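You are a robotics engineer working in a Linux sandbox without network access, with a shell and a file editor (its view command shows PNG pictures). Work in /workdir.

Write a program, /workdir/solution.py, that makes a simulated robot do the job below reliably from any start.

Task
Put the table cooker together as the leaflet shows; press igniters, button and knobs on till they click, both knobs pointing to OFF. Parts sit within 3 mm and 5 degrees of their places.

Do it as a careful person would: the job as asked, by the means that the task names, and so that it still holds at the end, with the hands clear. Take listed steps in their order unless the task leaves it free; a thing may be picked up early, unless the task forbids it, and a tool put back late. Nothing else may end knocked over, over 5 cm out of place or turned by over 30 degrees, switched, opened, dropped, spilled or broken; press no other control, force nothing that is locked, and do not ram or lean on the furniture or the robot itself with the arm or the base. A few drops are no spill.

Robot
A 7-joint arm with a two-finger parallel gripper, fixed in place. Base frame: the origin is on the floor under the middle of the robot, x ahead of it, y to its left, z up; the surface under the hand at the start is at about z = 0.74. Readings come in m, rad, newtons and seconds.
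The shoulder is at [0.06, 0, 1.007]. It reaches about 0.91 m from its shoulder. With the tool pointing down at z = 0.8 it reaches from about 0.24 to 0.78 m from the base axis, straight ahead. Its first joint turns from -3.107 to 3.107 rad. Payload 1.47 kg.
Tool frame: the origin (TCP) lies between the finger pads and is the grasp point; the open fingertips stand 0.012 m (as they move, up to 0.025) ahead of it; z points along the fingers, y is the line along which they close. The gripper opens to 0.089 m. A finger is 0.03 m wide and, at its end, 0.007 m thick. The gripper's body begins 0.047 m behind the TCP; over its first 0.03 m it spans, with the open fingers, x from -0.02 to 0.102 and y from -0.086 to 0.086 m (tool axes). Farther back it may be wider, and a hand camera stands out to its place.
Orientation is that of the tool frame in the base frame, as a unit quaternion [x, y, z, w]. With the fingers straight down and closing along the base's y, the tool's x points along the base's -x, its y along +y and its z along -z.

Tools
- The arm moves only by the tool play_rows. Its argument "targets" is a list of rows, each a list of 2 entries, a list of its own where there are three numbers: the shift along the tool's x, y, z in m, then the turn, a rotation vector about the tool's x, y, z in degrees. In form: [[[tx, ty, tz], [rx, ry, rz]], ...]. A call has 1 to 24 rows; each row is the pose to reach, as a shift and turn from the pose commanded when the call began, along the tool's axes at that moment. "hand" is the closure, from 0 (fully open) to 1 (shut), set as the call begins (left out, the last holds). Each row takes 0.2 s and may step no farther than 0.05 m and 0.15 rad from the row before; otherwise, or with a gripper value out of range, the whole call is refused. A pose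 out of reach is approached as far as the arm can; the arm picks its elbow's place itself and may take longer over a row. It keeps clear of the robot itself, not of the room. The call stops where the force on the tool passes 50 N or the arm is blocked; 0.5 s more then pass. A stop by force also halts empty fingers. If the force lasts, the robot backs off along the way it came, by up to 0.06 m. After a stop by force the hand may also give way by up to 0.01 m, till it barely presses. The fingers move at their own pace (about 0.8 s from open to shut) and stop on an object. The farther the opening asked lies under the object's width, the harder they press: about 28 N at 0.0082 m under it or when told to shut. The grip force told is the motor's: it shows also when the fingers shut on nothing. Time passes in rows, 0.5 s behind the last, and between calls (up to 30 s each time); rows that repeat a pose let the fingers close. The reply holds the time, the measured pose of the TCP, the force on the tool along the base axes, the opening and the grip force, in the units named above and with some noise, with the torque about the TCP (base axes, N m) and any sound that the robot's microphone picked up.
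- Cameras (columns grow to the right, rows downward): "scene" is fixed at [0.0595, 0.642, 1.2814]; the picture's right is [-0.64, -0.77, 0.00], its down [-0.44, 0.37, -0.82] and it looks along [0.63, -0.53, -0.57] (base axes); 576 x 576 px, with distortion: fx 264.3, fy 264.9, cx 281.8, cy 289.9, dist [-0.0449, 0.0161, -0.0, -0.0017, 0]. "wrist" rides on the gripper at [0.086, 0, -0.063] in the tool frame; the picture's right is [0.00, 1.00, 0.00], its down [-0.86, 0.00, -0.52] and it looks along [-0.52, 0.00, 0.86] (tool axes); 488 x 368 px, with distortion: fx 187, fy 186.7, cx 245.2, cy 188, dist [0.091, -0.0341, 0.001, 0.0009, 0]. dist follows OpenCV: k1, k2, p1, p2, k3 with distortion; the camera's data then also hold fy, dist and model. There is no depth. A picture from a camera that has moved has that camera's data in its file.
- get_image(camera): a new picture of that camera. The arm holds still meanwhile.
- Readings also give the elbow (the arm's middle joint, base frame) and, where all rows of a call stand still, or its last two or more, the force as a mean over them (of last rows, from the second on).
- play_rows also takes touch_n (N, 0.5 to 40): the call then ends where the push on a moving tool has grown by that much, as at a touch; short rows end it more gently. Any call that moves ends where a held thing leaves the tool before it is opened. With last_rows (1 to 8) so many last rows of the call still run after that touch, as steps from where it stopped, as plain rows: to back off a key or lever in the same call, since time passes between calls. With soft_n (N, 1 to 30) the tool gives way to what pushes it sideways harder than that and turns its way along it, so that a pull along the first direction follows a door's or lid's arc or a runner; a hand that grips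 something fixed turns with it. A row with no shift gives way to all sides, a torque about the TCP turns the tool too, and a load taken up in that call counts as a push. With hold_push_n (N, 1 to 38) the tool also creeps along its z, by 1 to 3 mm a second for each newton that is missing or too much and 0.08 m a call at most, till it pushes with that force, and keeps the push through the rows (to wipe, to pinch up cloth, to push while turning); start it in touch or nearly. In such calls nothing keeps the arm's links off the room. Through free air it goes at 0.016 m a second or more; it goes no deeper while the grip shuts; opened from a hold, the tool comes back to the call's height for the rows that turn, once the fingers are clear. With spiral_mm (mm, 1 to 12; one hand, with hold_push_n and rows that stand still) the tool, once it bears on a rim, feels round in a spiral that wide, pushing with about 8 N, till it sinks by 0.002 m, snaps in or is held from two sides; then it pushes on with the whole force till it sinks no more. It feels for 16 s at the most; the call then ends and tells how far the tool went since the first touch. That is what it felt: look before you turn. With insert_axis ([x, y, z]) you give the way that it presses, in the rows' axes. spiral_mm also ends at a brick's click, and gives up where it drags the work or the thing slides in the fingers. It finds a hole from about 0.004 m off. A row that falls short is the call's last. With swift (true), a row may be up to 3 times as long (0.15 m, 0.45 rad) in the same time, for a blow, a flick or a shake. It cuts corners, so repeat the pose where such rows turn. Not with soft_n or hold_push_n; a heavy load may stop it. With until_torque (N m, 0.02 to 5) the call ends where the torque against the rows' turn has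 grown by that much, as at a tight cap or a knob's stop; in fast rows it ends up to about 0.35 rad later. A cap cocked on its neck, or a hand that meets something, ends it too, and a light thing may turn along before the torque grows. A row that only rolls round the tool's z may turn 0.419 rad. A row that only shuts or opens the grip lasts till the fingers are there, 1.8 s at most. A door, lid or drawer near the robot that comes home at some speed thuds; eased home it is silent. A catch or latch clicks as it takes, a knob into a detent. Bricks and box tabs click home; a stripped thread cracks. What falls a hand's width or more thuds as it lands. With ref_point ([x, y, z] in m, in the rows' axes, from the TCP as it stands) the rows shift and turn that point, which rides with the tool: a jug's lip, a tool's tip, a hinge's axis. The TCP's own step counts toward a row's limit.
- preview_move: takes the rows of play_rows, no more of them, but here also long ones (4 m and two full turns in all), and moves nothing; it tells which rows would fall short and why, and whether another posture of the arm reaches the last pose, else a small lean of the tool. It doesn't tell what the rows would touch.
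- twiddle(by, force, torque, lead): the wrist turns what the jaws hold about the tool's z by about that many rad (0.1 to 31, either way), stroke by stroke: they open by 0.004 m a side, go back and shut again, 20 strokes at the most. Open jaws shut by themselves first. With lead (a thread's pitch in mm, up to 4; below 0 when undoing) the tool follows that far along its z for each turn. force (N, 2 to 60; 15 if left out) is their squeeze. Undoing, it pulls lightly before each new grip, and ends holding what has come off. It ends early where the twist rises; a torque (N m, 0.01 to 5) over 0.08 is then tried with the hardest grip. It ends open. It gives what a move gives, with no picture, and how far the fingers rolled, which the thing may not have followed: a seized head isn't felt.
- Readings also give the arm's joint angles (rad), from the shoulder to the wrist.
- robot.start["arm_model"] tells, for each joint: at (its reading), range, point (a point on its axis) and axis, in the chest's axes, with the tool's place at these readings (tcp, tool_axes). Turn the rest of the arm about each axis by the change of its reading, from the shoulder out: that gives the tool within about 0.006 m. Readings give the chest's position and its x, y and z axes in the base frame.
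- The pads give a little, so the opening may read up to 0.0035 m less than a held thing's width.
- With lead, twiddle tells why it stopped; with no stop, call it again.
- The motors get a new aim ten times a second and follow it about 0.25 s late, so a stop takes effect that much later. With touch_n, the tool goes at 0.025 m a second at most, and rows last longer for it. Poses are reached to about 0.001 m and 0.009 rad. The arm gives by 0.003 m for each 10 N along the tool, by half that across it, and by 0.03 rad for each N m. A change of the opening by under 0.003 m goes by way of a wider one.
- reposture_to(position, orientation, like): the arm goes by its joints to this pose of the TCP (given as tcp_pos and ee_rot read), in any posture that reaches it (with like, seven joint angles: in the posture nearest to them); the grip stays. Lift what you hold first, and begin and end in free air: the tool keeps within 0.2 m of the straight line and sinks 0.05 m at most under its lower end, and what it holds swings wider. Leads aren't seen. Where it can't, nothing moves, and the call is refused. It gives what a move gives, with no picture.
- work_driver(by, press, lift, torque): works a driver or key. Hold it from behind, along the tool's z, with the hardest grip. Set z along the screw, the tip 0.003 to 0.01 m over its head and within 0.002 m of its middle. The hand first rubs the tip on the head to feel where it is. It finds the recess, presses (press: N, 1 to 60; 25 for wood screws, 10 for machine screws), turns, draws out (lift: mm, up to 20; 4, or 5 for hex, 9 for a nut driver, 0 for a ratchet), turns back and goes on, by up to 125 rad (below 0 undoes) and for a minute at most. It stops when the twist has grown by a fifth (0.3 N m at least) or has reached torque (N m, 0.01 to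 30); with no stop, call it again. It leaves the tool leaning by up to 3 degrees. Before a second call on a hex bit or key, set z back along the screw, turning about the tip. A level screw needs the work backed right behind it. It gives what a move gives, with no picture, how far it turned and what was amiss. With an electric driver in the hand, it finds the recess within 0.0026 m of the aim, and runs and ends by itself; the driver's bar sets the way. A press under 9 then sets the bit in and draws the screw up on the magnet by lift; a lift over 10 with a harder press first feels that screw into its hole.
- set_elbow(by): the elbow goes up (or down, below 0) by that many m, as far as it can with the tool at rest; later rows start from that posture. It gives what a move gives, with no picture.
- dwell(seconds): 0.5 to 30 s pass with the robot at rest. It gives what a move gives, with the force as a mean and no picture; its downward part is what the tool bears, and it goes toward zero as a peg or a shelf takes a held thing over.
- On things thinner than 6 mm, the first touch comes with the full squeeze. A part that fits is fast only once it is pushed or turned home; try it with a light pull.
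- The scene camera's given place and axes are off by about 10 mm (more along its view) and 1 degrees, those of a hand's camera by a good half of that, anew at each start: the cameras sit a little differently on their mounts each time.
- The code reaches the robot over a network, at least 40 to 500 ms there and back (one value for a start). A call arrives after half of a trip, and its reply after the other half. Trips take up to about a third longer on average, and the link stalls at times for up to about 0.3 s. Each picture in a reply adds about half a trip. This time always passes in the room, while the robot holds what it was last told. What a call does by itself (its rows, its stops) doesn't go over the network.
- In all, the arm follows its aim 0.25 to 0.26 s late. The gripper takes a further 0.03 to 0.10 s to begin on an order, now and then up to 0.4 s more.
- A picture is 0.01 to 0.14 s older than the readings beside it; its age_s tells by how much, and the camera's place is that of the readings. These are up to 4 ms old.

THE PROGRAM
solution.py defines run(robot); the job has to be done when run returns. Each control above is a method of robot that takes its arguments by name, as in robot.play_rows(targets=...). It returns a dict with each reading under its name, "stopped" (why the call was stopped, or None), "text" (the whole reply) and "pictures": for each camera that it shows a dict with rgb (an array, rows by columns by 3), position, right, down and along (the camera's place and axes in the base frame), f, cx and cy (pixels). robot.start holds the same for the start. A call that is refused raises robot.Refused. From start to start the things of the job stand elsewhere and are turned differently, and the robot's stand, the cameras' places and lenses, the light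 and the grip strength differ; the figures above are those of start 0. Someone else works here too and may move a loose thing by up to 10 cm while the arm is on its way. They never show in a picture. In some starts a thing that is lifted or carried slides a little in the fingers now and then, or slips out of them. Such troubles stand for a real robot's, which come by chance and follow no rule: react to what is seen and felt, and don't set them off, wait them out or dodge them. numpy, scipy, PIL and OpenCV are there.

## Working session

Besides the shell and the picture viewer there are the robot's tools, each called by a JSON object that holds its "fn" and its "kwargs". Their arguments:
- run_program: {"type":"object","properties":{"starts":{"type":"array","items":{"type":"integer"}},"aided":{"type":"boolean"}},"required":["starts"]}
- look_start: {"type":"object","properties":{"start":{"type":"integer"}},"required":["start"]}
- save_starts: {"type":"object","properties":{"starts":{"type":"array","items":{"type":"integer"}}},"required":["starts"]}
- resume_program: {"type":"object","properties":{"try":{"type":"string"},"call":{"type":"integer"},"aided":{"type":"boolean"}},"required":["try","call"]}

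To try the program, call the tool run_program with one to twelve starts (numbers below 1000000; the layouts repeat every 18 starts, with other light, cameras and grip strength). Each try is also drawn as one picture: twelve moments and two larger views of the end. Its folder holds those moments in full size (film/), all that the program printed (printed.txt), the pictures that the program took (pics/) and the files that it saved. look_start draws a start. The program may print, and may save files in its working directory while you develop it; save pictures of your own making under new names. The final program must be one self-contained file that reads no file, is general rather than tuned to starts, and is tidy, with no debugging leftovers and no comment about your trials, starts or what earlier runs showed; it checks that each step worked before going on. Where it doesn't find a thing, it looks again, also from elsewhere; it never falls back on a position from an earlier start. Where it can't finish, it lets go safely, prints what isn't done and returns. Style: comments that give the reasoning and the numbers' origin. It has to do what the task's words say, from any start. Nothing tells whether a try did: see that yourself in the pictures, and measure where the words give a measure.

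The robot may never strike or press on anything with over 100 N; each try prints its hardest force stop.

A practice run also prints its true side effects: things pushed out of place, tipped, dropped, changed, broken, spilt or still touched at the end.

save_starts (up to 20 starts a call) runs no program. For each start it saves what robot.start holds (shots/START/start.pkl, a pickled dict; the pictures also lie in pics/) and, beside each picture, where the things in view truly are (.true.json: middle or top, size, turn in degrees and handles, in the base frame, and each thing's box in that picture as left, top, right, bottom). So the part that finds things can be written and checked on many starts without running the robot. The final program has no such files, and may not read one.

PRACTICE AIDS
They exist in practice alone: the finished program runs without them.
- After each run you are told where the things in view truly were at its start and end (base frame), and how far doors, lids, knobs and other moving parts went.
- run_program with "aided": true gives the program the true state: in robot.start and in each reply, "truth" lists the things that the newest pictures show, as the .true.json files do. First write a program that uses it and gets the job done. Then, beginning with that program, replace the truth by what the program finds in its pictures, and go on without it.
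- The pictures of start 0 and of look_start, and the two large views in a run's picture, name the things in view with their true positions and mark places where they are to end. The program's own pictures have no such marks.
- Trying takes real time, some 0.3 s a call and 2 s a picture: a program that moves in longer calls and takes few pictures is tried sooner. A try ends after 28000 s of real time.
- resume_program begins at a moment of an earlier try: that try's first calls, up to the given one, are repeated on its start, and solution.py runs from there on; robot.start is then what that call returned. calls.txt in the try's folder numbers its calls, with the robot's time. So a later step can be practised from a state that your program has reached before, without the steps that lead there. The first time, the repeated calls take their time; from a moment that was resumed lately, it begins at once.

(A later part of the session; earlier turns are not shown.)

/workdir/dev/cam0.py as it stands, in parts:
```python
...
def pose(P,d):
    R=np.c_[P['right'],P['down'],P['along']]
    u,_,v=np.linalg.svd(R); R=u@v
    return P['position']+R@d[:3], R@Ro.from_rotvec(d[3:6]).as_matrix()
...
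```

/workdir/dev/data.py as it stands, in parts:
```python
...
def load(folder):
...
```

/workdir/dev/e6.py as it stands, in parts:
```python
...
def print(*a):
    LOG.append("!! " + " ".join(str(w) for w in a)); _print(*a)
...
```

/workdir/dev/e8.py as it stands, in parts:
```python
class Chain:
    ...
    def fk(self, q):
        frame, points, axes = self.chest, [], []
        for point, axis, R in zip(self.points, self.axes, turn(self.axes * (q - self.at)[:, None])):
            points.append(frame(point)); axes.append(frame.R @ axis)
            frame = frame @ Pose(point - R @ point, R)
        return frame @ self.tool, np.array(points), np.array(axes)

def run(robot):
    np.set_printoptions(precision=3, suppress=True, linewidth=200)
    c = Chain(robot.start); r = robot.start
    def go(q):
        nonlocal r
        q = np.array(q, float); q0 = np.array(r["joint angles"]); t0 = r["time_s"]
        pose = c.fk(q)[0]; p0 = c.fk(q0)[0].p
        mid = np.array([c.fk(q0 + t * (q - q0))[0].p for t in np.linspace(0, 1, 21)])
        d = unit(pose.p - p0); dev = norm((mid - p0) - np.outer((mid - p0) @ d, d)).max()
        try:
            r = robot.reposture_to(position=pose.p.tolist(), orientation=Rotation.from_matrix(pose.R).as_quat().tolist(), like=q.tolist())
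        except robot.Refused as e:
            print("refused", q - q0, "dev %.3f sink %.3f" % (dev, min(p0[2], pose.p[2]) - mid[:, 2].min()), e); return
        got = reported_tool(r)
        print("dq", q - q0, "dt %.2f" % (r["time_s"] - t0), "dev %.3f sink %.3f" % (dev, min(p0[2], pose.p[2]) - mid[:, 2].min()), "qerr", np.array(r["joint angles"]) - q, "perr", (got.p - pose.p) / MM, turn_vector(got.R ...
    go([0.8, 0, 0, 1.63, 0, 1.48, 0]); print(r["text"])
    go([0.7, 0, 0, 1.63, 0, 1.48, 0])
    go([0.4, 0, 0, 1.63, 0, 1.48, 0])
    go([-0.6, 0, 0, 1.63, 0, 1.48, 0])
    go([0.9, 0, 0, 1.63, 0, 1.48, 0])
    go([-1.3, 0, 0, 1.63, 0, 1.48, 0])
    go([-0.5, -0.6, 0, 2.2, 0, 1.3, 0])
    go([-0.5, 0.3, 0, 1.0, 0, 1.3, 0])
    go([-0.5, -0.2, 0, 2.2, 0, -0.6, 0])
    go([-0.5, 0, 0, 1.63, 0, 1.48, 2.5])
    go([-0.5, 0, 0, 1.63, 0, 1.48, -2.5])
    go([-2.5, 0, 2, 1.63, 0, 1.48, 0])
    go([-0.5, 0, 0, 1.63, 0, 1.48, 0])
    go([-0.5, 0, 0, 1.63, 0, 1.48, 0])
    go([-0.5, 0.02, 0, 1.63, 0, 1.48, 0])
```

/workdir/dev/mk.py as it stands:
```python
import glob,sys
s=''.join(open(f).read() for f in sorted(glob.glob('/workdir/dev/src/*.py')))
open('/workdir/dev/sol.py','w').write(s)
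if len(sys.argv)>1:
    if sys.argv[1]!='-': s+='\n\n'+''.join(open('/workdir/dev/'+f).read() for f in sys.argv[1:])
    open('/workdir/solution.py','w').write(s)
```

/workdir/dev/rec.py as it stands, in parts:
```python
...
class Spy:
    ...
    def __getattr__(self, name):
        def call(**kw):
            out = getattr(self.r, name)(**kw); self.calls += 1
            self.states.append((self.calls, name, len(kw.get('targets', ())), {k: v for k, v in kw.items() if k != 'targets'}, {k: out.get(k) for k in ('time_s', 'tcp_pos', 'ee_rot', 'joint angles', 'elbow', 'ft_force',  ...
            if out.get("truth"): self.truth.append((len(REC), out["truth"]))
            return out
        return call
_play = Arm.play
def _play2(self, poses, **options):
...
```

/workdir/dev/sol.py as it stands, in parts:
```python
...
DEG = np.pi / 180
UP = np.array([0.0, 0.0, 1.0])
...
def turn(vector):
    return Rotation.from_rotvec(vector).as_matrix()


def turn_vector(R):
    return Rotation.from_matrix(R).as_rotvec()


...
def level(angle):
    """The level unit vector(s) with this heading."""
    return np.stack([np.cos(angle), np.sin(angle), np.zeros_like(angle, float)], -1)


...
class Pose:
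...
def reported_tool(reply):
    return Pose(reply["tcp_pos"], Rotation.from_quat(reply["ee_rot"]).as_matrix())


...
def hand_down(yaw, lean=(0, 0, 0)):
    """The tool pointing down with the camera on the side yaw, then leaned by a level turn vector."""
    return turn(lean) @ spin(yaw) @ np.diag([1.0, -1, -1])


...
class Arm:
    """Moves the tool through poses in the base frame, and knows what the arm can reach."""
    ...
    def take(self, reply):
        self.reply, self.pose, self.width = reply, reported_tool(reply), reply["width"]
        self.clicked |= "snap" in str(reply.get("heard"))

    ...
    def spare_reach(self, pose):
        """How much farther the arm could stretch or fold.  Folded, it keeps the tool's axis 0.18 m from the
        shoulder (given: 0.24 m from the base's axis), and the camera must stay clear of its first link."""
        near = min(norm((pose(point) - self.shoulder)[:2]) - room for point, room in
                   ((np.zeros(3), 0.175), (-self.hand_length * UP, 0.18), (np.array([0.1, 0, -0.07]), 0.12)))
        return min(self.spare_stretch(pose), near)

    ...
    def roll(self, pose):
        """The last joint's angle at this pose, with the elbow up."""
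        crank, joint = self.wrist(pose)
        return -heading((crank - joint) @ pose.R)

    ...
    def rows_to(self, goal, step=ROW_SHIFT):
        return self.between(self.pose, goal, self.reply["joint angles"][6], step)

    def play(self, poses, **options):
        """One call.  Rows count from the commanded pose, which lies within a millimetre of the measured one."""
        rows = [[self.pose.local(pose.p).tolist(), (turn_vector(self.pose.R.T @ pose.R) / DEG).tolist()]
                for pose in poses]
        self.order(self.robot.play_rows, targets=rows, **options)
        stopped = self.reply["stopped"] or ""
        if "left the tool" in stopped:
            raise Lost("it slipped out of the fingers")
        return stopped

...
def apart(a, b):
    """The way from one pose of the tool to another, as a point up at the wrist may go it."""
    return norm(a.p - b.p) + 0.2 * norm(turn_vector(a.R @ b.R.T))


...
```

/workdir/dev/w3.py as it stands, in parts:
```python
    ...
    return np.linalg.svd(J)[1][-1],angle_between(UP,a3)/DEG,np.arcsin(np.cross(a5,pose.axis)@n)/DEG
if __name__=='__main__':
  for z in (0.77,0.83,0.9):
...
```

```bash
cd /workdir/runs/014_start0; head -c 2500 printed.txt; echo; cat calls.txt | cut -c1-250; ls film
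```

```text
dq [-0.013 -0.023 -0.005 -0.004  0.    -0.004  2.323] dt 3.40 dev 0.000 sink 0.000 qerr [-0.027  0.     0.028  0.    -0.003 -0.002  0.002] perr [ 0.112 -0.096 -0.249] [-0.109 -0.087 -0.073] None
time_s: 3.4
tcp_pos: [0.3964, 0.3464, 1.1128]
ee_rot: [0.921, 0.389, 0.015, -0.005]
ft_force: [-0.4, -0.9, 0.1]
moment: [0.01, -0.03, -0.01]
width: 0.0889
finger_force: 0.1
joint angles: [0.773, 0.0, 0.028, 1.63, -0.003, 1.478, 0.002]
elbow: [0.0965, 0.0385, 1.3011]
chest position: [0.0001, -0.0, 1.0072]
chest axes: [[1.0, 0.0, 0.0], [0.0, 1.0, 0.0], [0.0, 0.0, 1.0]]
dq [-0.073  0.    -0.028  0.     0.003  0.002 -0.002] dt 1.00 dev 0.001 sink 0.000 qerr [ 0.019 -0.002 -0.017  0.002 -0.002 -0.002 -0.005] perr [-0.098 -0.303  0.051] [-0.009 -0.133  0.25 ] None
dq [-0.319  0.002  0.017 -0.002  0.002  0.002  0.005] dt 1.10 dev 0.005 sink 0.000 qerr [ 0.153  0.002 -0.157 -0.003  0.005  0.005 -0.005] perr [ 0.028 -1.228 -0.149] [0.149 0.335 0.014] None
dq [-1.153 -0.002  0.157  0.003 -0.005 -0.005  0.005] dt 2.90 dev 0.059 sink 0.000 qerr [ 0.61   0.003 -0.609 -0.005  0.     0.002 -0.002] perr [0.628 0.283 0.451] [-0.135  0.067  0.157] None
dq [ 0.89  -0.003  0.609  0.005  0.    -0.002  0.002] dt 1.90 dev 0.129 sink 0.000 qerr [-0.191  0.003  0.199 -0.003 -0.005  0.     0.007] perr [-1.419  2.072 -0.049] [-0.115 -0.267  0.095] None
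dq [-2.009 -0.003 -0.199  0.003  0.005  0.    -0.007] dt 3.10 dev 0.265 sink 0.000 qerr [ 0.246 -0.002 -0.244  0.     0.002  0.    -0.005] perr [0.445 0.492 0.251] [ 0.034 -0.072  0.235] None
dq [ 0.554 -0.598  0.244  0.57  -0.002 -0.18   0.005] dt 2.20 dev 0.039 sink 0.000 qerr [ 0.006  0.001 -0.007 -0.001 -0.003 -0.003  0.003] perr [-0.037 -1.603  0.071] [-0.031 -0.137 -0.205] None
dq [-0.006  0.899  0.007 -1.199  0.003  0.003 -0.003] dt 3.00 dev 0.023 sink 0.000 qerr [ 0.022  0.002 -0.028 -0.005  0.009  0.004 -0.003] perr [0.112 0.572 0.179] [-0.08   0.066 -0.003] None
dq [-0.022 -0.502  0.028  1.205 -0.009 -1.904  0.003] dt 4.20 dev 0.056 sink 0.000 qerr [-0.184 -0.088  0.168 -0.35   3.042  0.771 -2.991] perr [-0.173  0.148 -0.156] [ 0.045 -0.087  0.121] None
dq [ 0.184  0.288 -0.168 -0.22  -3.042  1.309  5.491] dt 7.00 dev 0.149 sink 0.000 qerr [-0.095 -0.003  0.096  0.005 -0.002 -0.003  0.005] perr [-0.448 -0.173 -0.248] [-0.151 -0.084 -0.225] None
dq [ 0.095  0.003 -0.096 -0.005  0.002  0.003 -5.005] dt 6.40 dev 0.000 sink 0.000 qerr [-0.025  0.002  0.024 -0.003  0.     0.004  0.002] perr [-0.457  0.011  0.152] [ 0.046  0.091 -0.126] No
1 3.4 s reposture_to
2 4.4 s reposture_to
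3 5.5 s reposture_to
4 8.4 s reposture_to
5 10.3 s reposture_to
6 13.4 s reposture_to
7 15.6 s reposture_to
8 18.6 s reposture_to
9 22.8 s reposture_to
10 29.8 s reposture_to
11 36.2 s reposture_to
12 39.8 s reposture_to
13 40.7 s reposture_to
14 41.5 s reposture_to
15 42.4 s reposture_to
00_0s.png
01_6s.png
02_6s.png
03_13s.png
04_19s.png
05_19s.png
06_30s.png
07_30s.png
08_36s.png
09_42s.png
10_42s.png
11_42s.png
```

View /workdir/runs/014_start0/film.png

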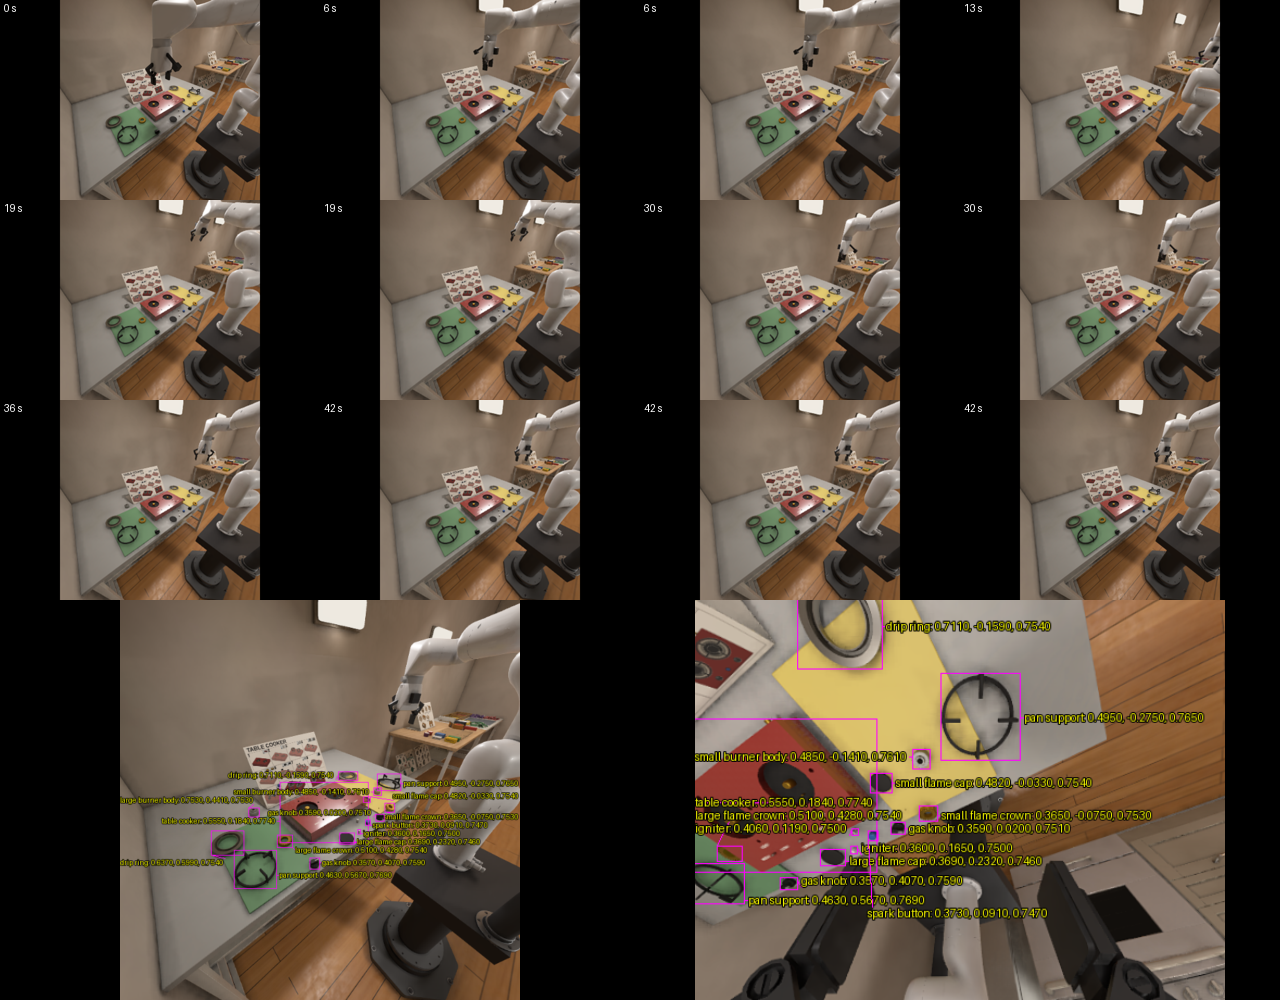

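```bash
cd /workdir/dev; python3 - <<'E'
s=open('rec.py').read()
s=s.replace("{k: v for k, v in kw.items() if k != 'targets'}","dict(kw)")
open('rec.py','w').write(s)
s=open('e8.py').read()
s=s[:s.index('def run(robot)')]
open('chain.py','w').write(s)
open('e9.py','w').write(s+'''
def run(robot):
    robot = Spy(robot)
    np.set_printoptions(precision=2, suppress=True, linewidth=200)
    arm = Arm(robot); c = Chain(robot.start); rng = np.random.default_rng(int(abs(robot.start["tcp_pos"][0]) * 1e4))
    r = robot.preview_move(targets=[[[0, 0, 0.02], [0, 0, 20]], [[0.1, 0, 0.02], [0, 0, 120]]]); print({k: v for k, v in r.items()})
    def home():
        q = np.array([0.2, -0.3, 0, 2.0, 0, 1.4, 0]); pose = c.fk(q)[0]
        try:
            arm.take(robot.reposture_to(position=pose.p.tolist(), orientation=Rotation.from_matrix(pose.R).as_quat().tolist(), like=q.tolist()))
        except robot.Refused as e: print(e)
        print("home", np.array(arm.reply["joint angles"]), arm.reply["time_s"])
    try:
      for k in range(70):
        while True:
            b = rng.uniform(-1.0, 0.9); yaw = b + rng.uniform(-2.3, 2.3) * rng.choice([0.2, 1]); lean = rng.uniform(0, 1.1) * rng.choice([0, 0.5, 1]); la = b + rng.uniform(-1, 1) * rng.choice([0, 1])
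            goal = Pose(arm.shoulder * [1, 1, 0] + rng.uniform(0.25, 0.6) * level(b) + rng.uniform(0.97, 1.03) * UP, hand_down(yaw, -lean * level(la + np.pi / 2)))
            if arm.spare_reach(goal) > 0.01 and abs(arm.roll(goal)) < 2.8 and goal.p[0] < 0.56: break
        rows = arm.rows_to(goal)
        for i in range(0, len(rows), 6):
            try: arm.play(rows[i:i + 6])
            except NoWay: break
        q = np.array(arm.reply["joint angles"])
        if k % 3 == 2: arm.take(robot.set_elbow(by=float(rng.choice([0.3, 0.3, 0.01, -0.01]))))
        if np.abs(q[[2, 4]]).max() > 1.9 or apart(goal, arm.pose) > 0.01:
            print("drift", q); home()
    finally:
        pickle.dump(dict(start=robot.start, states=robot.states), open("rec.pkl", "wb"))
''')
E
python3 - <<'E'
s=open('/workdir/dev/rec.py').read()
open('/workdir/dev/rec0.py','w').write(s[:s.index('_play = Arm.play')])
E
cd /workdir/dev; python3 mk.py rec0.py e9.py
```

```text
(no output)
```

{"fn": "run_program", "kwargs": {"starts": [13,3], "aided": true}}

```text
start 13: the program ran to its end; ended at 403 s after 216 calls; force stops 0; side effects: none; picture: runs/015_start13/film.png
truly, at the start (base frame, m): table cooker middle [0.505, 0.234, 0.774], turned -90.0 degrees; drip ring middle [0.644, 0.639, 0.754], turned -51.0 degrees; large burner body middle [0.659, 0.499, 0.761], turned 154.0 degrees; large flame crown middle [0.553, 0.464, 0.754], turned -90.0 degrees; large flame cap middle [0.467, 0.464, 0.754], turned -90.0 degrees; pan support middle [0.387, 0.632, 0.769], turned 151.0 degrees; drip ring middle [0.661, -0.2, 0.752], turned -131.0 degrees; small burner body middle [0.632, -0.078, 0.761], turned -89.0 degrees; small flame crown middle [0.76, -0.056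, 0.746], turned -140.0 degrees; small flame cap middle [0.325, 0.078, 0.746], turned -37.0 degrees; pan support middle [0.427, -0.153, 0.769], turned -94.0 degrees; igniter middle [0.384, 0.488, 0.758], turned -34.0 degrees; gas knob middle [0.307, 0.359, 0.751], turned -179.0 degrees; igniter middle [0.314, -0.19, 0.75], turned 178.0 degrees; gas knob middle [0.348, 0.188, 0.751], turned 66.0 degrees; spark button middle [0.328, 0.238, 0.747], turned -74.0 degrees
truly, at the end (base frame, m): table cooker middle [0.505, 0.234, 0.774], turned -90.0 degrees; drip ring middle [0.644, 0.639, 0.754], turned -51.0 degrees; large burner body middle [0.659, 0.499, 0.761], turned 154.0 degrees; large flame crown middle [0.553, 0.464, 0.754], turned -90.0 degrees; large flame cap middle [0.467, 0.464, 0.754], turned -90.0 degrees; pan support middle [0.387, 0.632, 0.769], turned 151.0 degrees; drip ring middle [0.661, -0.2, 0.752], turned -131.0 degrees; small burner body middle [0.632, -0.078, 0.761], turned -89.0 degrees; small flame crown middle [0.76, -0.056, 0.746], turned -140.0 degrees; small flame cap middle [0.325, 0.078, 0.746], turned -37.0 degrees; pan support middle [0.427, -0.153, 0.769], turned -94.0 degrees; igniter middle [0.384, 0.488, 0.758], turned -34.0 degrees; gas knob middle [0.307, 0.359, 0.751], turned -179.0 degrees; igniter middle [0.314, -0.19, 0.75], turned 178.0 degrees; gas knob middle [0.348, 0.188, 0.751], turned 66.0 degrees; spark button middle [0.328, 0.238, 0.747], turned -74.0 degrees
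{'stopped': None, 'text': 'every row is in reach', 'every row is in reach': '', 'truth': [{'name': 'table cooker', 'centre': [0.505, 0.234, 0.774], 'size': [0.34, 0.234, 0.069], 'yaw': -90.0, 'tilt': 0, 'foot_top_z': [0.74, 0.809]}, {'name': 'drip ring', 'centre': [0.644, 0.639, 0.754], 'size': [0.116, 0.113, 0.013], 'yaw': -51.0, 'tilt': 0, 'foot_top_z': [0.748, 0.761]}, {'name': 'large burner body', 'centre': [0.659, 0.499, 0.761], 'size': [0.042, 0.042, 0.027], 'yaw': 154.0, 'tilt': 0, 'foot_top_z': [0.748, 0.775]}, {'name': 'large flame crown', 'centre': [0.553, 0.464, 0.754], 'size': [0.056, 0.056, 0.012], 'yaw': -90.0, 'tilt': 0, 'foot_top_z': [0.748, 0.76]}, {'name': 'large flame cap', 'centre': [0.467, 0.464, 0.754], 'size': [0.058, 0.058, 0.012], 'yaw': -90.0, 'tilt': 0, 'foot_top_z': [0.748, 0.76]}, {'name': 'pan support', 'centre': [0.387, 0.632, 0.769], 'size': [0.135, 0.135, 0.042], 'yaw': 151.0, 'tilt': 0, 'foot_top_z': [0.748, 0.79]}, {'name': 'drip ring', 'centre': [0.661, -0.2, 0.752], 'size': [0.116, 0.113, 0.013], 'yaw': -131.0, 'tilt': 8, 'foot_top_z': [0.738, 0.767]}, {'name': 'small burner body', 'centre': [0.632, -0.078, 0.761], 'size': [0.034, 0.034, 0.027], 'yaw': -89.0, 'tilt': 0, 'foot_top_z': [0.748, 0.775]}, {'name': 'small flame crown', 'centre': [0.76, -0.056, 0.746], 'size': [0.044, 0.044, 0.012], 'yaw': -140.0, 'tilt': 0, 'foot_top_z': [0.74, 0.752]}, {'name': 'small flame cap', 'centre': [0.325, 0.078, 0.746], 'size': [0.046, 0.046, 0.012], 'yaw': -37.0, 'tilt': 0, 'foot_top_z': [0.74, 0.752]}, {'name': 'pan support', 'centre': [0.427, -0.153, 0.769], 'size': [0.135, 0.135, 0.042], 'yaw': -94.0, 'tilt': 0, 'foot_top_z': [0.748, 0.79]}, {'name': 'igniter', 'centre': [0.384, 0.488, 0.758], 'size': [0.01, 0.01, 0.021], 'yaw': -34.0, 'tilt':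 0, 'foot_top_z': [0.748, 0.769]}, {'name': 'gas knob', 'centre': [0.307, 0.359, 0.751], 'size': [0.032, 0.032, 0.022], 'yaw': -179.0, 'tilt': 0, 'foot_top_z': [0.74, 0.762]}, {'name': 'igniter', 'centre': [0.314, -0.19, 0.75], 'size': [0.01, 0.01, 0.021], 'yaw': 178.0, 'tilt': 0, 'foot_top_z': [0.74, 0.761]}, {'name': 'gas knob', 'centre': [0.348, 0.188, 0.751], 'size': [0.032, 0.032, 0.022], 'yaw': 66.0, 'tilt': 0, 'foot_top_z': [0.74, 0.762]}, {'name': 'spark button', 'centre': [0.328, 0.238, 0.747], 'size': [0.02, 0.02, 0.015], 'yaw': -74.0, 'tilt': 0, 'foot_top_z': [0.74, 0.755]}], 'pictures': {}}

start 3: the program ran to its end; ended at 391 s after 230 calls; force stops 0; side effects: none; picture: runs/015_start3/film.png
truly, at the start (base frame, m): table cooker middle [0.333, 0.381, 0.774], turned -45.0 degrees; drip ring middle [0.192, 0.73, 0.754], turned 31.0 degrees; large burner body middle [0.13, 0.353, 0.753], turned 22.0 degrees; large flame crown middle [0.139, 0.603, 0.754], turned -80.0 degrees; large flame cap middle [0.078, 0.527, 0.754], turned 71.0 degrees; pan support middle [-0.07, 0.632, 0.765], turned 28.0 degrees; drip ring middle [0.691, 0.163, 0.754], turned -90.0 degrees; small burner body middle [0.656, 0.305, 0.759], turned 92.0 degrees; small flame crown middle [0.556, 0.245, 0.754], turned 91.0 degrees; small flame cap middle [0.263, 0.202, 0.746], turned -180.0 degrees; pan support middle [0.539, 0.005, 0.765], turned -97.0 degrees; igniter middle [0.18, 0.281, 0.75], turned 157.0 degrees; gas knob middle [0.05, 0.429, 0.759], turned 27.0 degrees; igniter middle [0.215, 0.269, 0.75], turned 164.0 degrees; gas knob middle [0.47, 0.207, 0.759], turned -82.0 degrees; spark button middle [0.329, 0.109, 0.747], turned 58.0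 degrees
truly, at the end (base frame, m): table cooker middle [0.333, 0.381, 0.774], turned -45.0 degrees; drip ring middle [0.192, 0.73, 0.754], turned 31.0 degrees; large burner body middle [0.13, 0.353, 0.753], turned 22.0 degrees; large flame crown middle [0.139, 0.603, 0.754], turned -80.0 degrees; large flame cap middle [0.078, 0.527, 0.754], turned 71.0 degrees; pan support middle [-0.07, 0.632, 0.765], turned 28.0 degrees; drip ring middle [0.691, 0.163, 0.754], turned -90.0 degrees; small burner body middle [0.656, 0.305, 0.759], turned 92.0 degrees; small flame crown middle [0.556, 0.245, 0.754], turned 91.0 degrees; small flame cap middle [0.263, 0.202, 0.746], turned -180.0 degrees; pan support middle [0.539, 0.005, 0.765], turned -97.0 degrees; gas knob middle [0.05, 0.429, 0.759], turned 27.0 degrees; gas knob middle [0.47, 0.207, 0.759], turned -82.0 degrees; spark button middle [0.329, 0.109, 0.747], turned 58.0 degrees; yellow prep board middle [0.549, 0.151, 0.747], turned -45.0 degrees
 'table cooker', 'centre': [0.333, 0.381, 0.774], 'size': [0.34, 0.234, 0.069], 'yaw': -45.0, 'tilt': 0, 'foot_top_z': [0.74, 0.809]}, {'name': 'drip ring', 'centre': [0.192, 0.73, 0.754], 'size': [0.116, 0.113, 0.013], 'yaw': 31.0, 'tilt': 0, 'foot_top_z': [0.748, 0.761]}, {'name': 'large burner body', 'centre': [0.13, 0.353, 0.753], 'size': [0.042, 0.042, 0.027], 'yaw': 22.0, 'tilt': 0, 'foot_top_z': [0.74, 0.767]}, {'name': 'large flame crown', 'centre': [0.139, 0.603, 0.754], 'size': [0.056, 0.056, 0.012], 'yaw': -80.0, 'tilt': 0, 'foot_top_z': [0.748, 0.76]}, {'name': 'large flame cap', 'centre': [0.078, 0.527, 0.754], 'size': [0.058, 0.058, 0.012], 'yaw': 71.0, 'tilt': 0, 'foot_top_z': [0.748, 0.76]}, {'name': 'pan support', 'centre': [-0.07, 0.632, 0.765], 'size':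 [0.135, 0.135, 0.042], 'yaw': 28.0, 'tilt': 5, 'foot_top_z': [0.736, 0.794]}, {'name': 'drip ring', 'centre': [0.691, 0.163, 0.754], 'size': [0.116, 0.113, 0.013], 'yaw': -90.0, 'tilt': 0, 'foot_top_z': [0.748, 0.761]}, {'name': 'small burner body', 'centre': [0.656, 0.305, 0.759], 'size': [0.034, 0.034, 0.027], 'yaw': 92.0, 'tilt': 22, 'foot_top_z': [0.737, 0.78]}, {'name': 'small flame crown', 'centre': [0.556, 0.245, 0.754], 'size': [0.044, 0.044, 0.012], 'yaw': 91.0, 'tilt': 0, 'foot_top_z': [0.748, 0.76]}, {'name': 'small flame cap', 'centre': [0.263, 0.202, 0.746], 'size': [0.046, 0.046, 0.012], 'yaw': -180.0, 'tilt': 0, 'foot_top_z': [0.74, 0.752]}, {'name': 'pan support', 'centre': [0.539, 0.005, 0.765], 'size': [0.135, 0.135, 0.042], 'yaw': -97.0, 'tilt': 5, 'foot_top_z': [0.736, 0.794]}, {'name': 'igniter', 'centre': [0.18, 0.281, 0.75], 'size': [0.01, 0.01, 0.021], 'yaw': 157.0, 'tilt': 0, 'foot_top_z': [0.74, 0.761]}, {'name': 'gas knob', 'centre': [0.05, 0.429, 0.759], 'size': [0.032, 0.032, 0.022], 'yaw': 27.0, 'tilt': 0, 'foot_top_z': [0.748, 0.77]}, {'name': 'igniter', 'centre': [0.215, 0.269, 0.75], 'size': [0.01, 0.01, 0.021], 'yaw': 164.0, 'tilt': 0, 'foot_top_z': [0.74, 0.761]}, {'name': 'gas knob', 'centre': [0.47, 0.207, 0.759], 'size': [0.032, 0.032, 0.022], 'yaw': -82.0, 'tilt': 0, 'foot_top_z': [0.748, 0.77]}, {'name': 'spark button', 'centre': [0.329, 0.109, 0.747], 'size': [0.02, 0.02, 0.015], 'yaw': 58.0, 'tilt': 0, 'foot_top_z': [0.74, 0.755]}], 'pictures': {}}
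drift [ 1.9   0.66 -2.27  2.56  0.67  0.71 -0.58]
home [ 0.2 -0.3  0.   2.  -0.   1.4  0. ] 138.9
drift [ 0.1  -0.45  0.75  2.57  2.4   0.14 -0.43]
home [ 0.17 -0.3   0.02  2.    0.01  1.4  -0.01] 264.6
```

```bash
cd /workdir/dev; export OMP_NUM_THREADS=1 OPENBLAS_NUM_THREADS=1; grep -h "^home\|^drift" ../runs/015_start*/printed.txt; cat > k1.py <<'E'
from sol import *
import pickle
exec(open('chain.py').read())
np.set_printoptions(precision=2,suppress=True,linewidth=200)
def cases():
    for run in ('015_start13','015_start3'):
        d=pickle.load(open(f'/workdir/runs/{run}/rec.pkl','rb')); c=Chain(d['start']); prev=d['start']
        for n,name,_,kw,r in d['states']:
            if r['joint angles'] is None: continue
            if name=='play_rows': yield c,np.array(prev['joint angles']),reported_tool(prev),kw['targets'],np.array(r['joint angles']),r
            prev=r
def sim(c,q,p0,rows,L=0.3,lam=0.01,W=np.ones(7),its=3):
    base=c.fk(q)[0]
    for t,rv in rows:
        goal=base@Pose(t,turn(np.array(rv)*DEG))
        for _ in range(its):
            T,P,A=c.fk(q); J=np.hstack([np.cross(A,T.p-P),L*A]).T*W
            e=np.r_[goal.p-T.p,L*turn_vector(goal.R@T.R.T)]
            q=np.clip(q+W*(J.T@np.linalg.solve(J@J.T+lam**2*np.eye(6),e)),*c.range.T)
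    return q
if __name__=='__main__':
    C=list(cases()); E=[]
    for c,q0,p0,rows,q1,r in C:
        q=sim(c,q0,p0,rows); E.append(q1-q)
    E=np.array(E); print(len(E),np.percentile(np.abs(E).max(1),[25,50,75,90,97,100]))
    for (c,q0,p0,rows,q1,r),e in list(zip(C,E))[:60]: print(q0,q1-q0,e)
E
python3 k1.py
```

```text
drift [ 1.9   0.66 -2.27  2.56  0.67  0.71 -0.58]
home [ 0.2 -0.3  0.   2.  -0.   1.4  0. ] 138.9
drift [ 0.1  -0.45  0.75  2.57  2.4   0.14 -0.43]
home [ 0.17 -0.3   0.02  2.    0.01  1.4  -0.01] 264.6
396 [0.01 0.01 0.02 0.03 0.04 0.08]
[ 1.21 -0.58 -0.54  2.06 -0.28  1.59 -2.41] [-0.12  0.17  0.09 -0.04  0.14 -0.03  0.59] [-0.01  0.01  0.01 -0.    0.01  0.   -0.  ]
[ 1.09 -0.41 -0.45  2.02 -0.15  1.56 -1.81] [-0.1   0.1   0.07 -0.01  0.15 -0.06  0.6 ] [-0.02 -0.    0.01 -0.    0.   -0.   -0.  ]
[ 0.99 -0.31 -0.39  2.01 -0.    1.49 -1.22] [-0.08  0.01  0.08  0.08  0.13 -0.16  0.6 ] [-0.01  0.    0.01  0.    0.01 -0.   -0.01]
[ 0.91 -0.3  -0.31  2.09  0.13  1.33 -0.62] [-0.04 -0.04  0.1   0.14  0.02 -0.27  0.67] [ 0.03  0.   -0.03 -0.   -0.02 -0.    0.01]
[ 0.87 -0.34 -0.2   2.24  0.15  1.06  0.05] [-0.13 -0.    0.24  0.11 -0.09 -0.26  0.78] [-0.02  0.    0.02 -0.    0.01  0.   -0.  ]
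[ 0.74 -0.34  0.04  2.35  0.06  0.8   0.83] [-0.2   0.11  0.34 -0.06 -0.32 -0.04  0.98] [-0.01 -0.01  0.01  0.01  0.01 -0.01 -0.  ]
[ 0.55 -0.24  0.38  2.29 -0.26  0.76  1.81] [-0.03  0.04  0.05 -0.04 -0.07  0.04  0.17] [-0.  0. -0.  0. -0. -0.  0.]
[ 0.52 -0.19  0.43  2.25 -0.33  0.81  1.98] [ 0.14 -0.12 -0.24  0.12  0.29 -0.01 -0.92] [-0.01  0.    0.01 -0.    0.    0.   -0.  ]
[ 0.66 -0.31  0.19  2.37 -0.04  0.79  1.06] [ 0.14 -0.07 -0.19  0.04  0.03  0.11 -0.71] [ 0.03 -0.   -0.02 -0.   -0.01  0.    0.01]
[ 0.79 -0.38  0.    2.41 -0.01  0.91  0.35] [ 0.09 -0.12 -0.11  0.09 -0.07  0.04 -0.62] [-0.01  0.    0.   -0.    0.01 -0.   -0.01]
[ 0.88 -0.5  -0.11  2.5  -0.08  0.95 -0.27] [ 0.1  -0.18 -0.12  0.14 -0.12 -0.02 -0.48] [ 0.02 -0.01 -0.01  0.   -0.01 -0.    0.01]
[ 0.98 -0.68 -0.23  2.64 -0.2   0.93 -0.75] [-0.29 -0.09 -0.17 -0.14 -0.08  0.42  0.05] [-0.  0. -0. -0.  0.  0.  0.]
[ 0.68 -0.77 -0.4   2.5  -0.28  1.35 -0.7 ] [-0.04  0.03 -0.04 -0.05 -0.01  0.04 -0.01] [-0.    0.01  0.   -0.    0.   -0.   -0.  ]
[ 0.54 -0.71 -0.36  2.46 -0.24  1.37 -0.77] [-0.25  0.04 -0.11 -0.03 -0.01 -0.08  0.3 ] [-0.01  0.    0.01 -0.    0.01  0.   -0.01]
[ 0.29 -0.67 -0.47  2.43 -0.26  1.3  -0.47] [-0.2   0.14 -0.08 -0.07  0.01 -0.15  0.35] [-0.01  0.    0.01  0.    0.01 -0.   -0.  ]
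[ 0.09 -0.53 -0.55  2.35 -0.24  1.15 -0.12] [-0.1   0.14 -0.04 -0.08  0.02 -0.11  0.25] [-0.01  0.    0.01 -0.    0.   -0.   -0.01]
[-0.01 -0.39 -0.59  2.27 -0.22  1.04  0.13] [ 0.23  0.1  -0.09 -0.08  0.09  0.05 -0.56] [ 0.02 -0.   -0.02  0.   -0.01 -0.01  0.01]
[ 0.22 -0.29 -0.68  2.19 -0.12  1.09 -0.43] [ 0.15  0.17 -0.02 -0.12  0.1   0.06 -0.56] [-0.02  0.    0.02 -0.    0.    0.01  0.  ]
[ 0.37 -0.12 -0.7   2.07 -0.02  1.15 -0.99] [ 0.07  0.16  0.05 -0.12  0.06  0.01 -0.56] [-0.01 -0.    0.02  0.   -0.   -0.   -0.  ]
[ 0.44  0.04 -0.65  1.95  0.04  1.17 -1.55] [ 0.    0.02  0.01 -0.02  0.   -0.01 -0.09] [-0.01 -0.    0.    0.    0.   -0.   -0.  ]
[ 0.44  0.06 -0.64  1.93  0.04  1.16 -1.64] [ 0.02 -0.24  0.11  0.24 -0.14 -0.03  0.88] [-0.02 -0.    0.02  0.    0.   -0.01  0.  ]
[ 0.46 -0.18 -0.53  2.17 -0.1   1.12 -0.76] [-0.02 -0.19  0.14  0.18 -0.05  0.02  0.84] [ 0.05 -0.01 -0.04  0.   -0.02  0.    0.02]
[ 0.43 -0.37 -0.39  2.35 -0.15  1.14  0.08] [-0.11 -0.16  0.23  0.15  0.07  0.03  0.78] [-0.01  0.01  0.01 -0.01  0.01  0.01 -0.  ]
[ 0.32 -0.53 -0.15  2.5  -0.08  1.17  0.86] [-0.05 -0.11  0.14  0.09  0.08  0.03  0.5 ] [ 0.02  0.   -0.01 -0.   -0.01  0.    0.  ]
[ 0.27 -0.65 -0.01  2.59 -0.01  1.2   1.36] [-0.44 -0.05 -0.3   0.01 -0.2   0.02  0.1 ] [-0.01 -0.    0.01  0.    0.01 -0.01 -0.01]
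[-0.17 -0.69 -0.31  2.6  -0.21  1.22  1.46] [-0.13  0.19 -0.16 -0.16 -0.04 -0.05  0.07] [ 0.01 -0.01  0.    0.   -0.01  0.01  0.01]
[-0.29 -0.5  -0.47  2.44 -0.25  1.17  1.52] [ 0.01 -0.04  0.36  0.14 -0.16 -0.41  0.43] [-0.02  0.    0.01 -0.    0.01 -0.01 -0.01]
[-0.28 -0.54 -0.11  2.58 -0.4   0.75  1.95] [ 0.3  -0.14 -0.13  0.04  0.15  0.13 -0.49] [ 0.01 -0.   -0.01 -0.   -0.01 -0.    0.01]
[ 0.02 -0.68 -0.23  2.62 -0.25  0.88  1.46] [ 0.28  0.01 -0.04 -0.05  0.1   0.15 -0.39] [ 0.01 -0.   -0.01  0.   -0.   -0.    0.  ]
[ 0.3  -0.68 -0.27  2.57 -0.16  1.03  1.08] [ 0.23  0.15  0.04 -0.13  0.07  0.12 -0.35] [-0.02  0.01  0.02 -0.01  0.01  0.   -0.01]
[ 0.53 -0.53 -0.23  2.44 -0.09  1.15  0.73] [ 0.13  0.12  0.05 -0.1   0.01  0.05 -0.21] [-0.01  0.    0.01  0.   -0.    0.    0.  ]
[ 0.66 -0.4  -0.18  2.33 -0.08  1.2   0.52] [ 0.01 -0.38 -0.29  0.21 -0.25  0.13 -0.82] [ 0.03 -0.   -0.03 -0.01 -0.01  0.01  0.01]
[ 0.67 -0.78 -0.47  2.54 -0.33  1.33 -0.31] [-0.05 -0.35 -0.27  0.02 -0.32  0.23 -0.87] [-0.01  0.   -0.   -0.    0.01 -0.01 -0.01]
[ 0.62 -1.12 -0.74  2.56 -0.65  1.57 -1.18] [-0.01 -0.04 -0.04 -0.01 -0.05  0.05 -0.15] [-0.01  0.    0.    0.    0.   -0.   -0.  ]
[ 0.61 -1.16 -0.78  2.55 -0.7   1.61 -1.33] [ 0.01  0.18 -0.02 -0.03  0.19 -0.21  0.55] [ 0.01 -0.01 -0.   -0.   -0.01  0.    0.01]
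[ 0.62 -0.98 -0.79  2.52 -0.51  1.41 -0.79] [-0.08  0.08  0.09  0.1   0.13 -0.3   0.54] [-0.  0.  0.  0. -0. -0. -0.]
[ 0.54 -0.9  -0.7   2.62 -0.38  1.1  -0.24] [-0.15  0.12  0.26  0.13  0.06 -0.37  0.64] [-0.01  0.01  0.01  0.    0.02 -0.   -0.02]
[ 0.39 -0.78 -0.44  2.74 -0.32  0.73  0.4 ] [-0.08  0.07  0.16  0.01 -0.02 -0.1   0.28] [-0.  0.  0. -0.  0.  0. -0.]
[ 0.31 -0.71 -0.29  2.76 -0.34  0.63  0.67] [ 0.23  0.02 -0.36 -0.19 -0.02  0.18 -0.73] [ 0.01 -0.01 -0.01  0.   -0.02  0.    0.01]
[ 0.54 -0.69 -0.65  2.57 -0.36  0.81 -0.06] [ 0.22 -0.02 -0.27 -0.2  -0.05  0.16 -0.67] [ 0.   -0.01 -0.   -0.   -0.01 -0.    0.  ]
[ 0.75 -0.71 -0.92  2.37 -0.41  0.97 -0.72] [ 0.07 -0.02 -0.08 -0.06 -0.02  0.05 -0.21] [-0.    0.   -0.   -0.    0.01 -0.   -0.01]
[ 0.8  -0.71 -0.98  2.31 -0.41  1.01 -0.96] [-0.23  0.02  0.51  0.16  0.07  0.17  0.74] [-0.01  0.    0.01  0.    0.   -0.   -0.  ]
[ 0.57 -0.69 -0.47  2.47 -0.34  1.18 -0.22] [-0.02  0.04  0.21 -0.02  0.17  0.15  0.43] [-0.01  0.01  0.01 -0.01  0.01  0.   -0.  ]
[ 0.55 -0.65 -0.27  2.45 -0.17  1.33  0.21] [ 0.13 -0.21  0.06  0.23 -0.08 -0.29 -0.15] [ 0.01 -0.01 -0.    0.   -0.01 -0.    0.01]
[ 0.68 -0.87 -0.2   2.68 -0.25  1.04  0.06] [ 0.14 -0.14 -0.1   0.21 -0.03 -0.37 -0.26] [-0.01 -0.01  0.    0.    0.01 -0.   -0.01]
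[ 0.81 -1.01 -0.3   2.89 -0.28  0.67 -0.19] [ 0.07 -0.01 -0.09  0.05 -0.   -0.14 -0.12] [ 0.    0.   -0.01 -0.    0.01  0.   -0.01]
[ 0.88 -1.02 -0.39  2.94 -0.29  0.53 -0.31] [-0.16  0.17  0.22 -0.21  0.03  0.33  0.39] [ 0.01 -0.   -0.    0.   -0.01  0.    0.02]
[ 0.73 -0.85 -0.17  2.73 -0.25  0.86  0.07] [-0.12  0.22  0.01 -0.25  0.09  0.3   0.22] [-0.01  0.01 -0.   -0.01  0.01  0.   -0.01]
[ 0.61 -0.63 -0.16  2.49 -0.16  1.16  0.3 ] [-0.05  0.1  -0.03 -0.1   0.06  0.12  0.11] [-0. -0.  0.  0. -0. -0.  0.]
[ 0.55 -0.53 -0.19  2.38 -0.1   1.28  0.41] [-0.06  0.39 -0.43 -0.3   0.02 -0.11 -0.97] [-0.04  0.    0.03  0.    0.01 -0.   -0.01]
[ 0.5  -0.14 -0.62  2.08 -0.09  1.17 -0.56] [-0.07  0.23 -0.09 -0.19  0.16  0.01 -0.37] [-0.02  0.    0.02 -0.    0.    0.01  0.  ]
[ 0.43  0.1  -0.71  1.9   0.07  1.18 -0.93] [ 0.26 -0.31  0.22  0.34 -0.05 -0.24  0.62] [ 0.04 -0.   -0.04 -0.   -0.01  0.    0.  ]
[ 0.68 -0.21 -0.49  2.23  0.02  0.94 -0.32] [ 0.11  0.09  0.37  0.03 -0.06 -0.34  0.65] [-0.04  0.    0.04 -0.    0.   -0.    0.  ]
[ 0.79 -0.12 -0.12  2.26 -0.04  0.59  0.33] [-0.14 -0.03  0.03 -0.01 -0.18  0.2   0.58] [-0.01 -0.    0.01  0.    0.01 -0.   -0.01]
[ 0.65 -0.15 -0.09  2.24 -0.21  0.8   0.91] [-0.13  0.03 -0.04 -0.07  0.01  0.19  0.41] [-0.01 -0.    0.01 -0.   -0.    0.    0.01]
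[ 0.53 -0.12 -0.13  2.17 -0.2   0.99  1.32] [-0.13  0.06 -0.1  -0.07  0.11  0.1   0.3 ] [-0.01  0.    0.01 -0.    0.01 -0.   -0.01]
[ 0.4  -0.06 -0.23  2.1  -0.09  1.09  1.61] [-0.09  0.04 -0.07 -0.04  0.08  0.03  0.21] [-0.   -0.    0.01 -0.   -0.01  0.    0.01]
[ 0.31 -0.03 -0.3   2.05 -0.02  1.11  1.82] [-0.02 -0.1  -0.04  0.09 -0.03  0.   -0.71] [-0.01 -0.    0.01  0.01 -0.   -0.    0.  ]
[ 0.29 -0.13 -0.34  2.15 -0.05  1.11  1.11] [ 0.09 -0.1  -0.15  0.06 -0.07  0.03 -0.71] [ 0.08 -0.   -0.07 -0.01 -0.02  0.01  0.01]
[ 0.39 -0.22 -0.49  2.2  -0.12  1.14  0.4 ] [ 0.01 -0.06 -0.04  0.04 -0.03  0.   -0.34] [-0.01 -0.    0.01  0.    0.01 -0.    0.  ]
```

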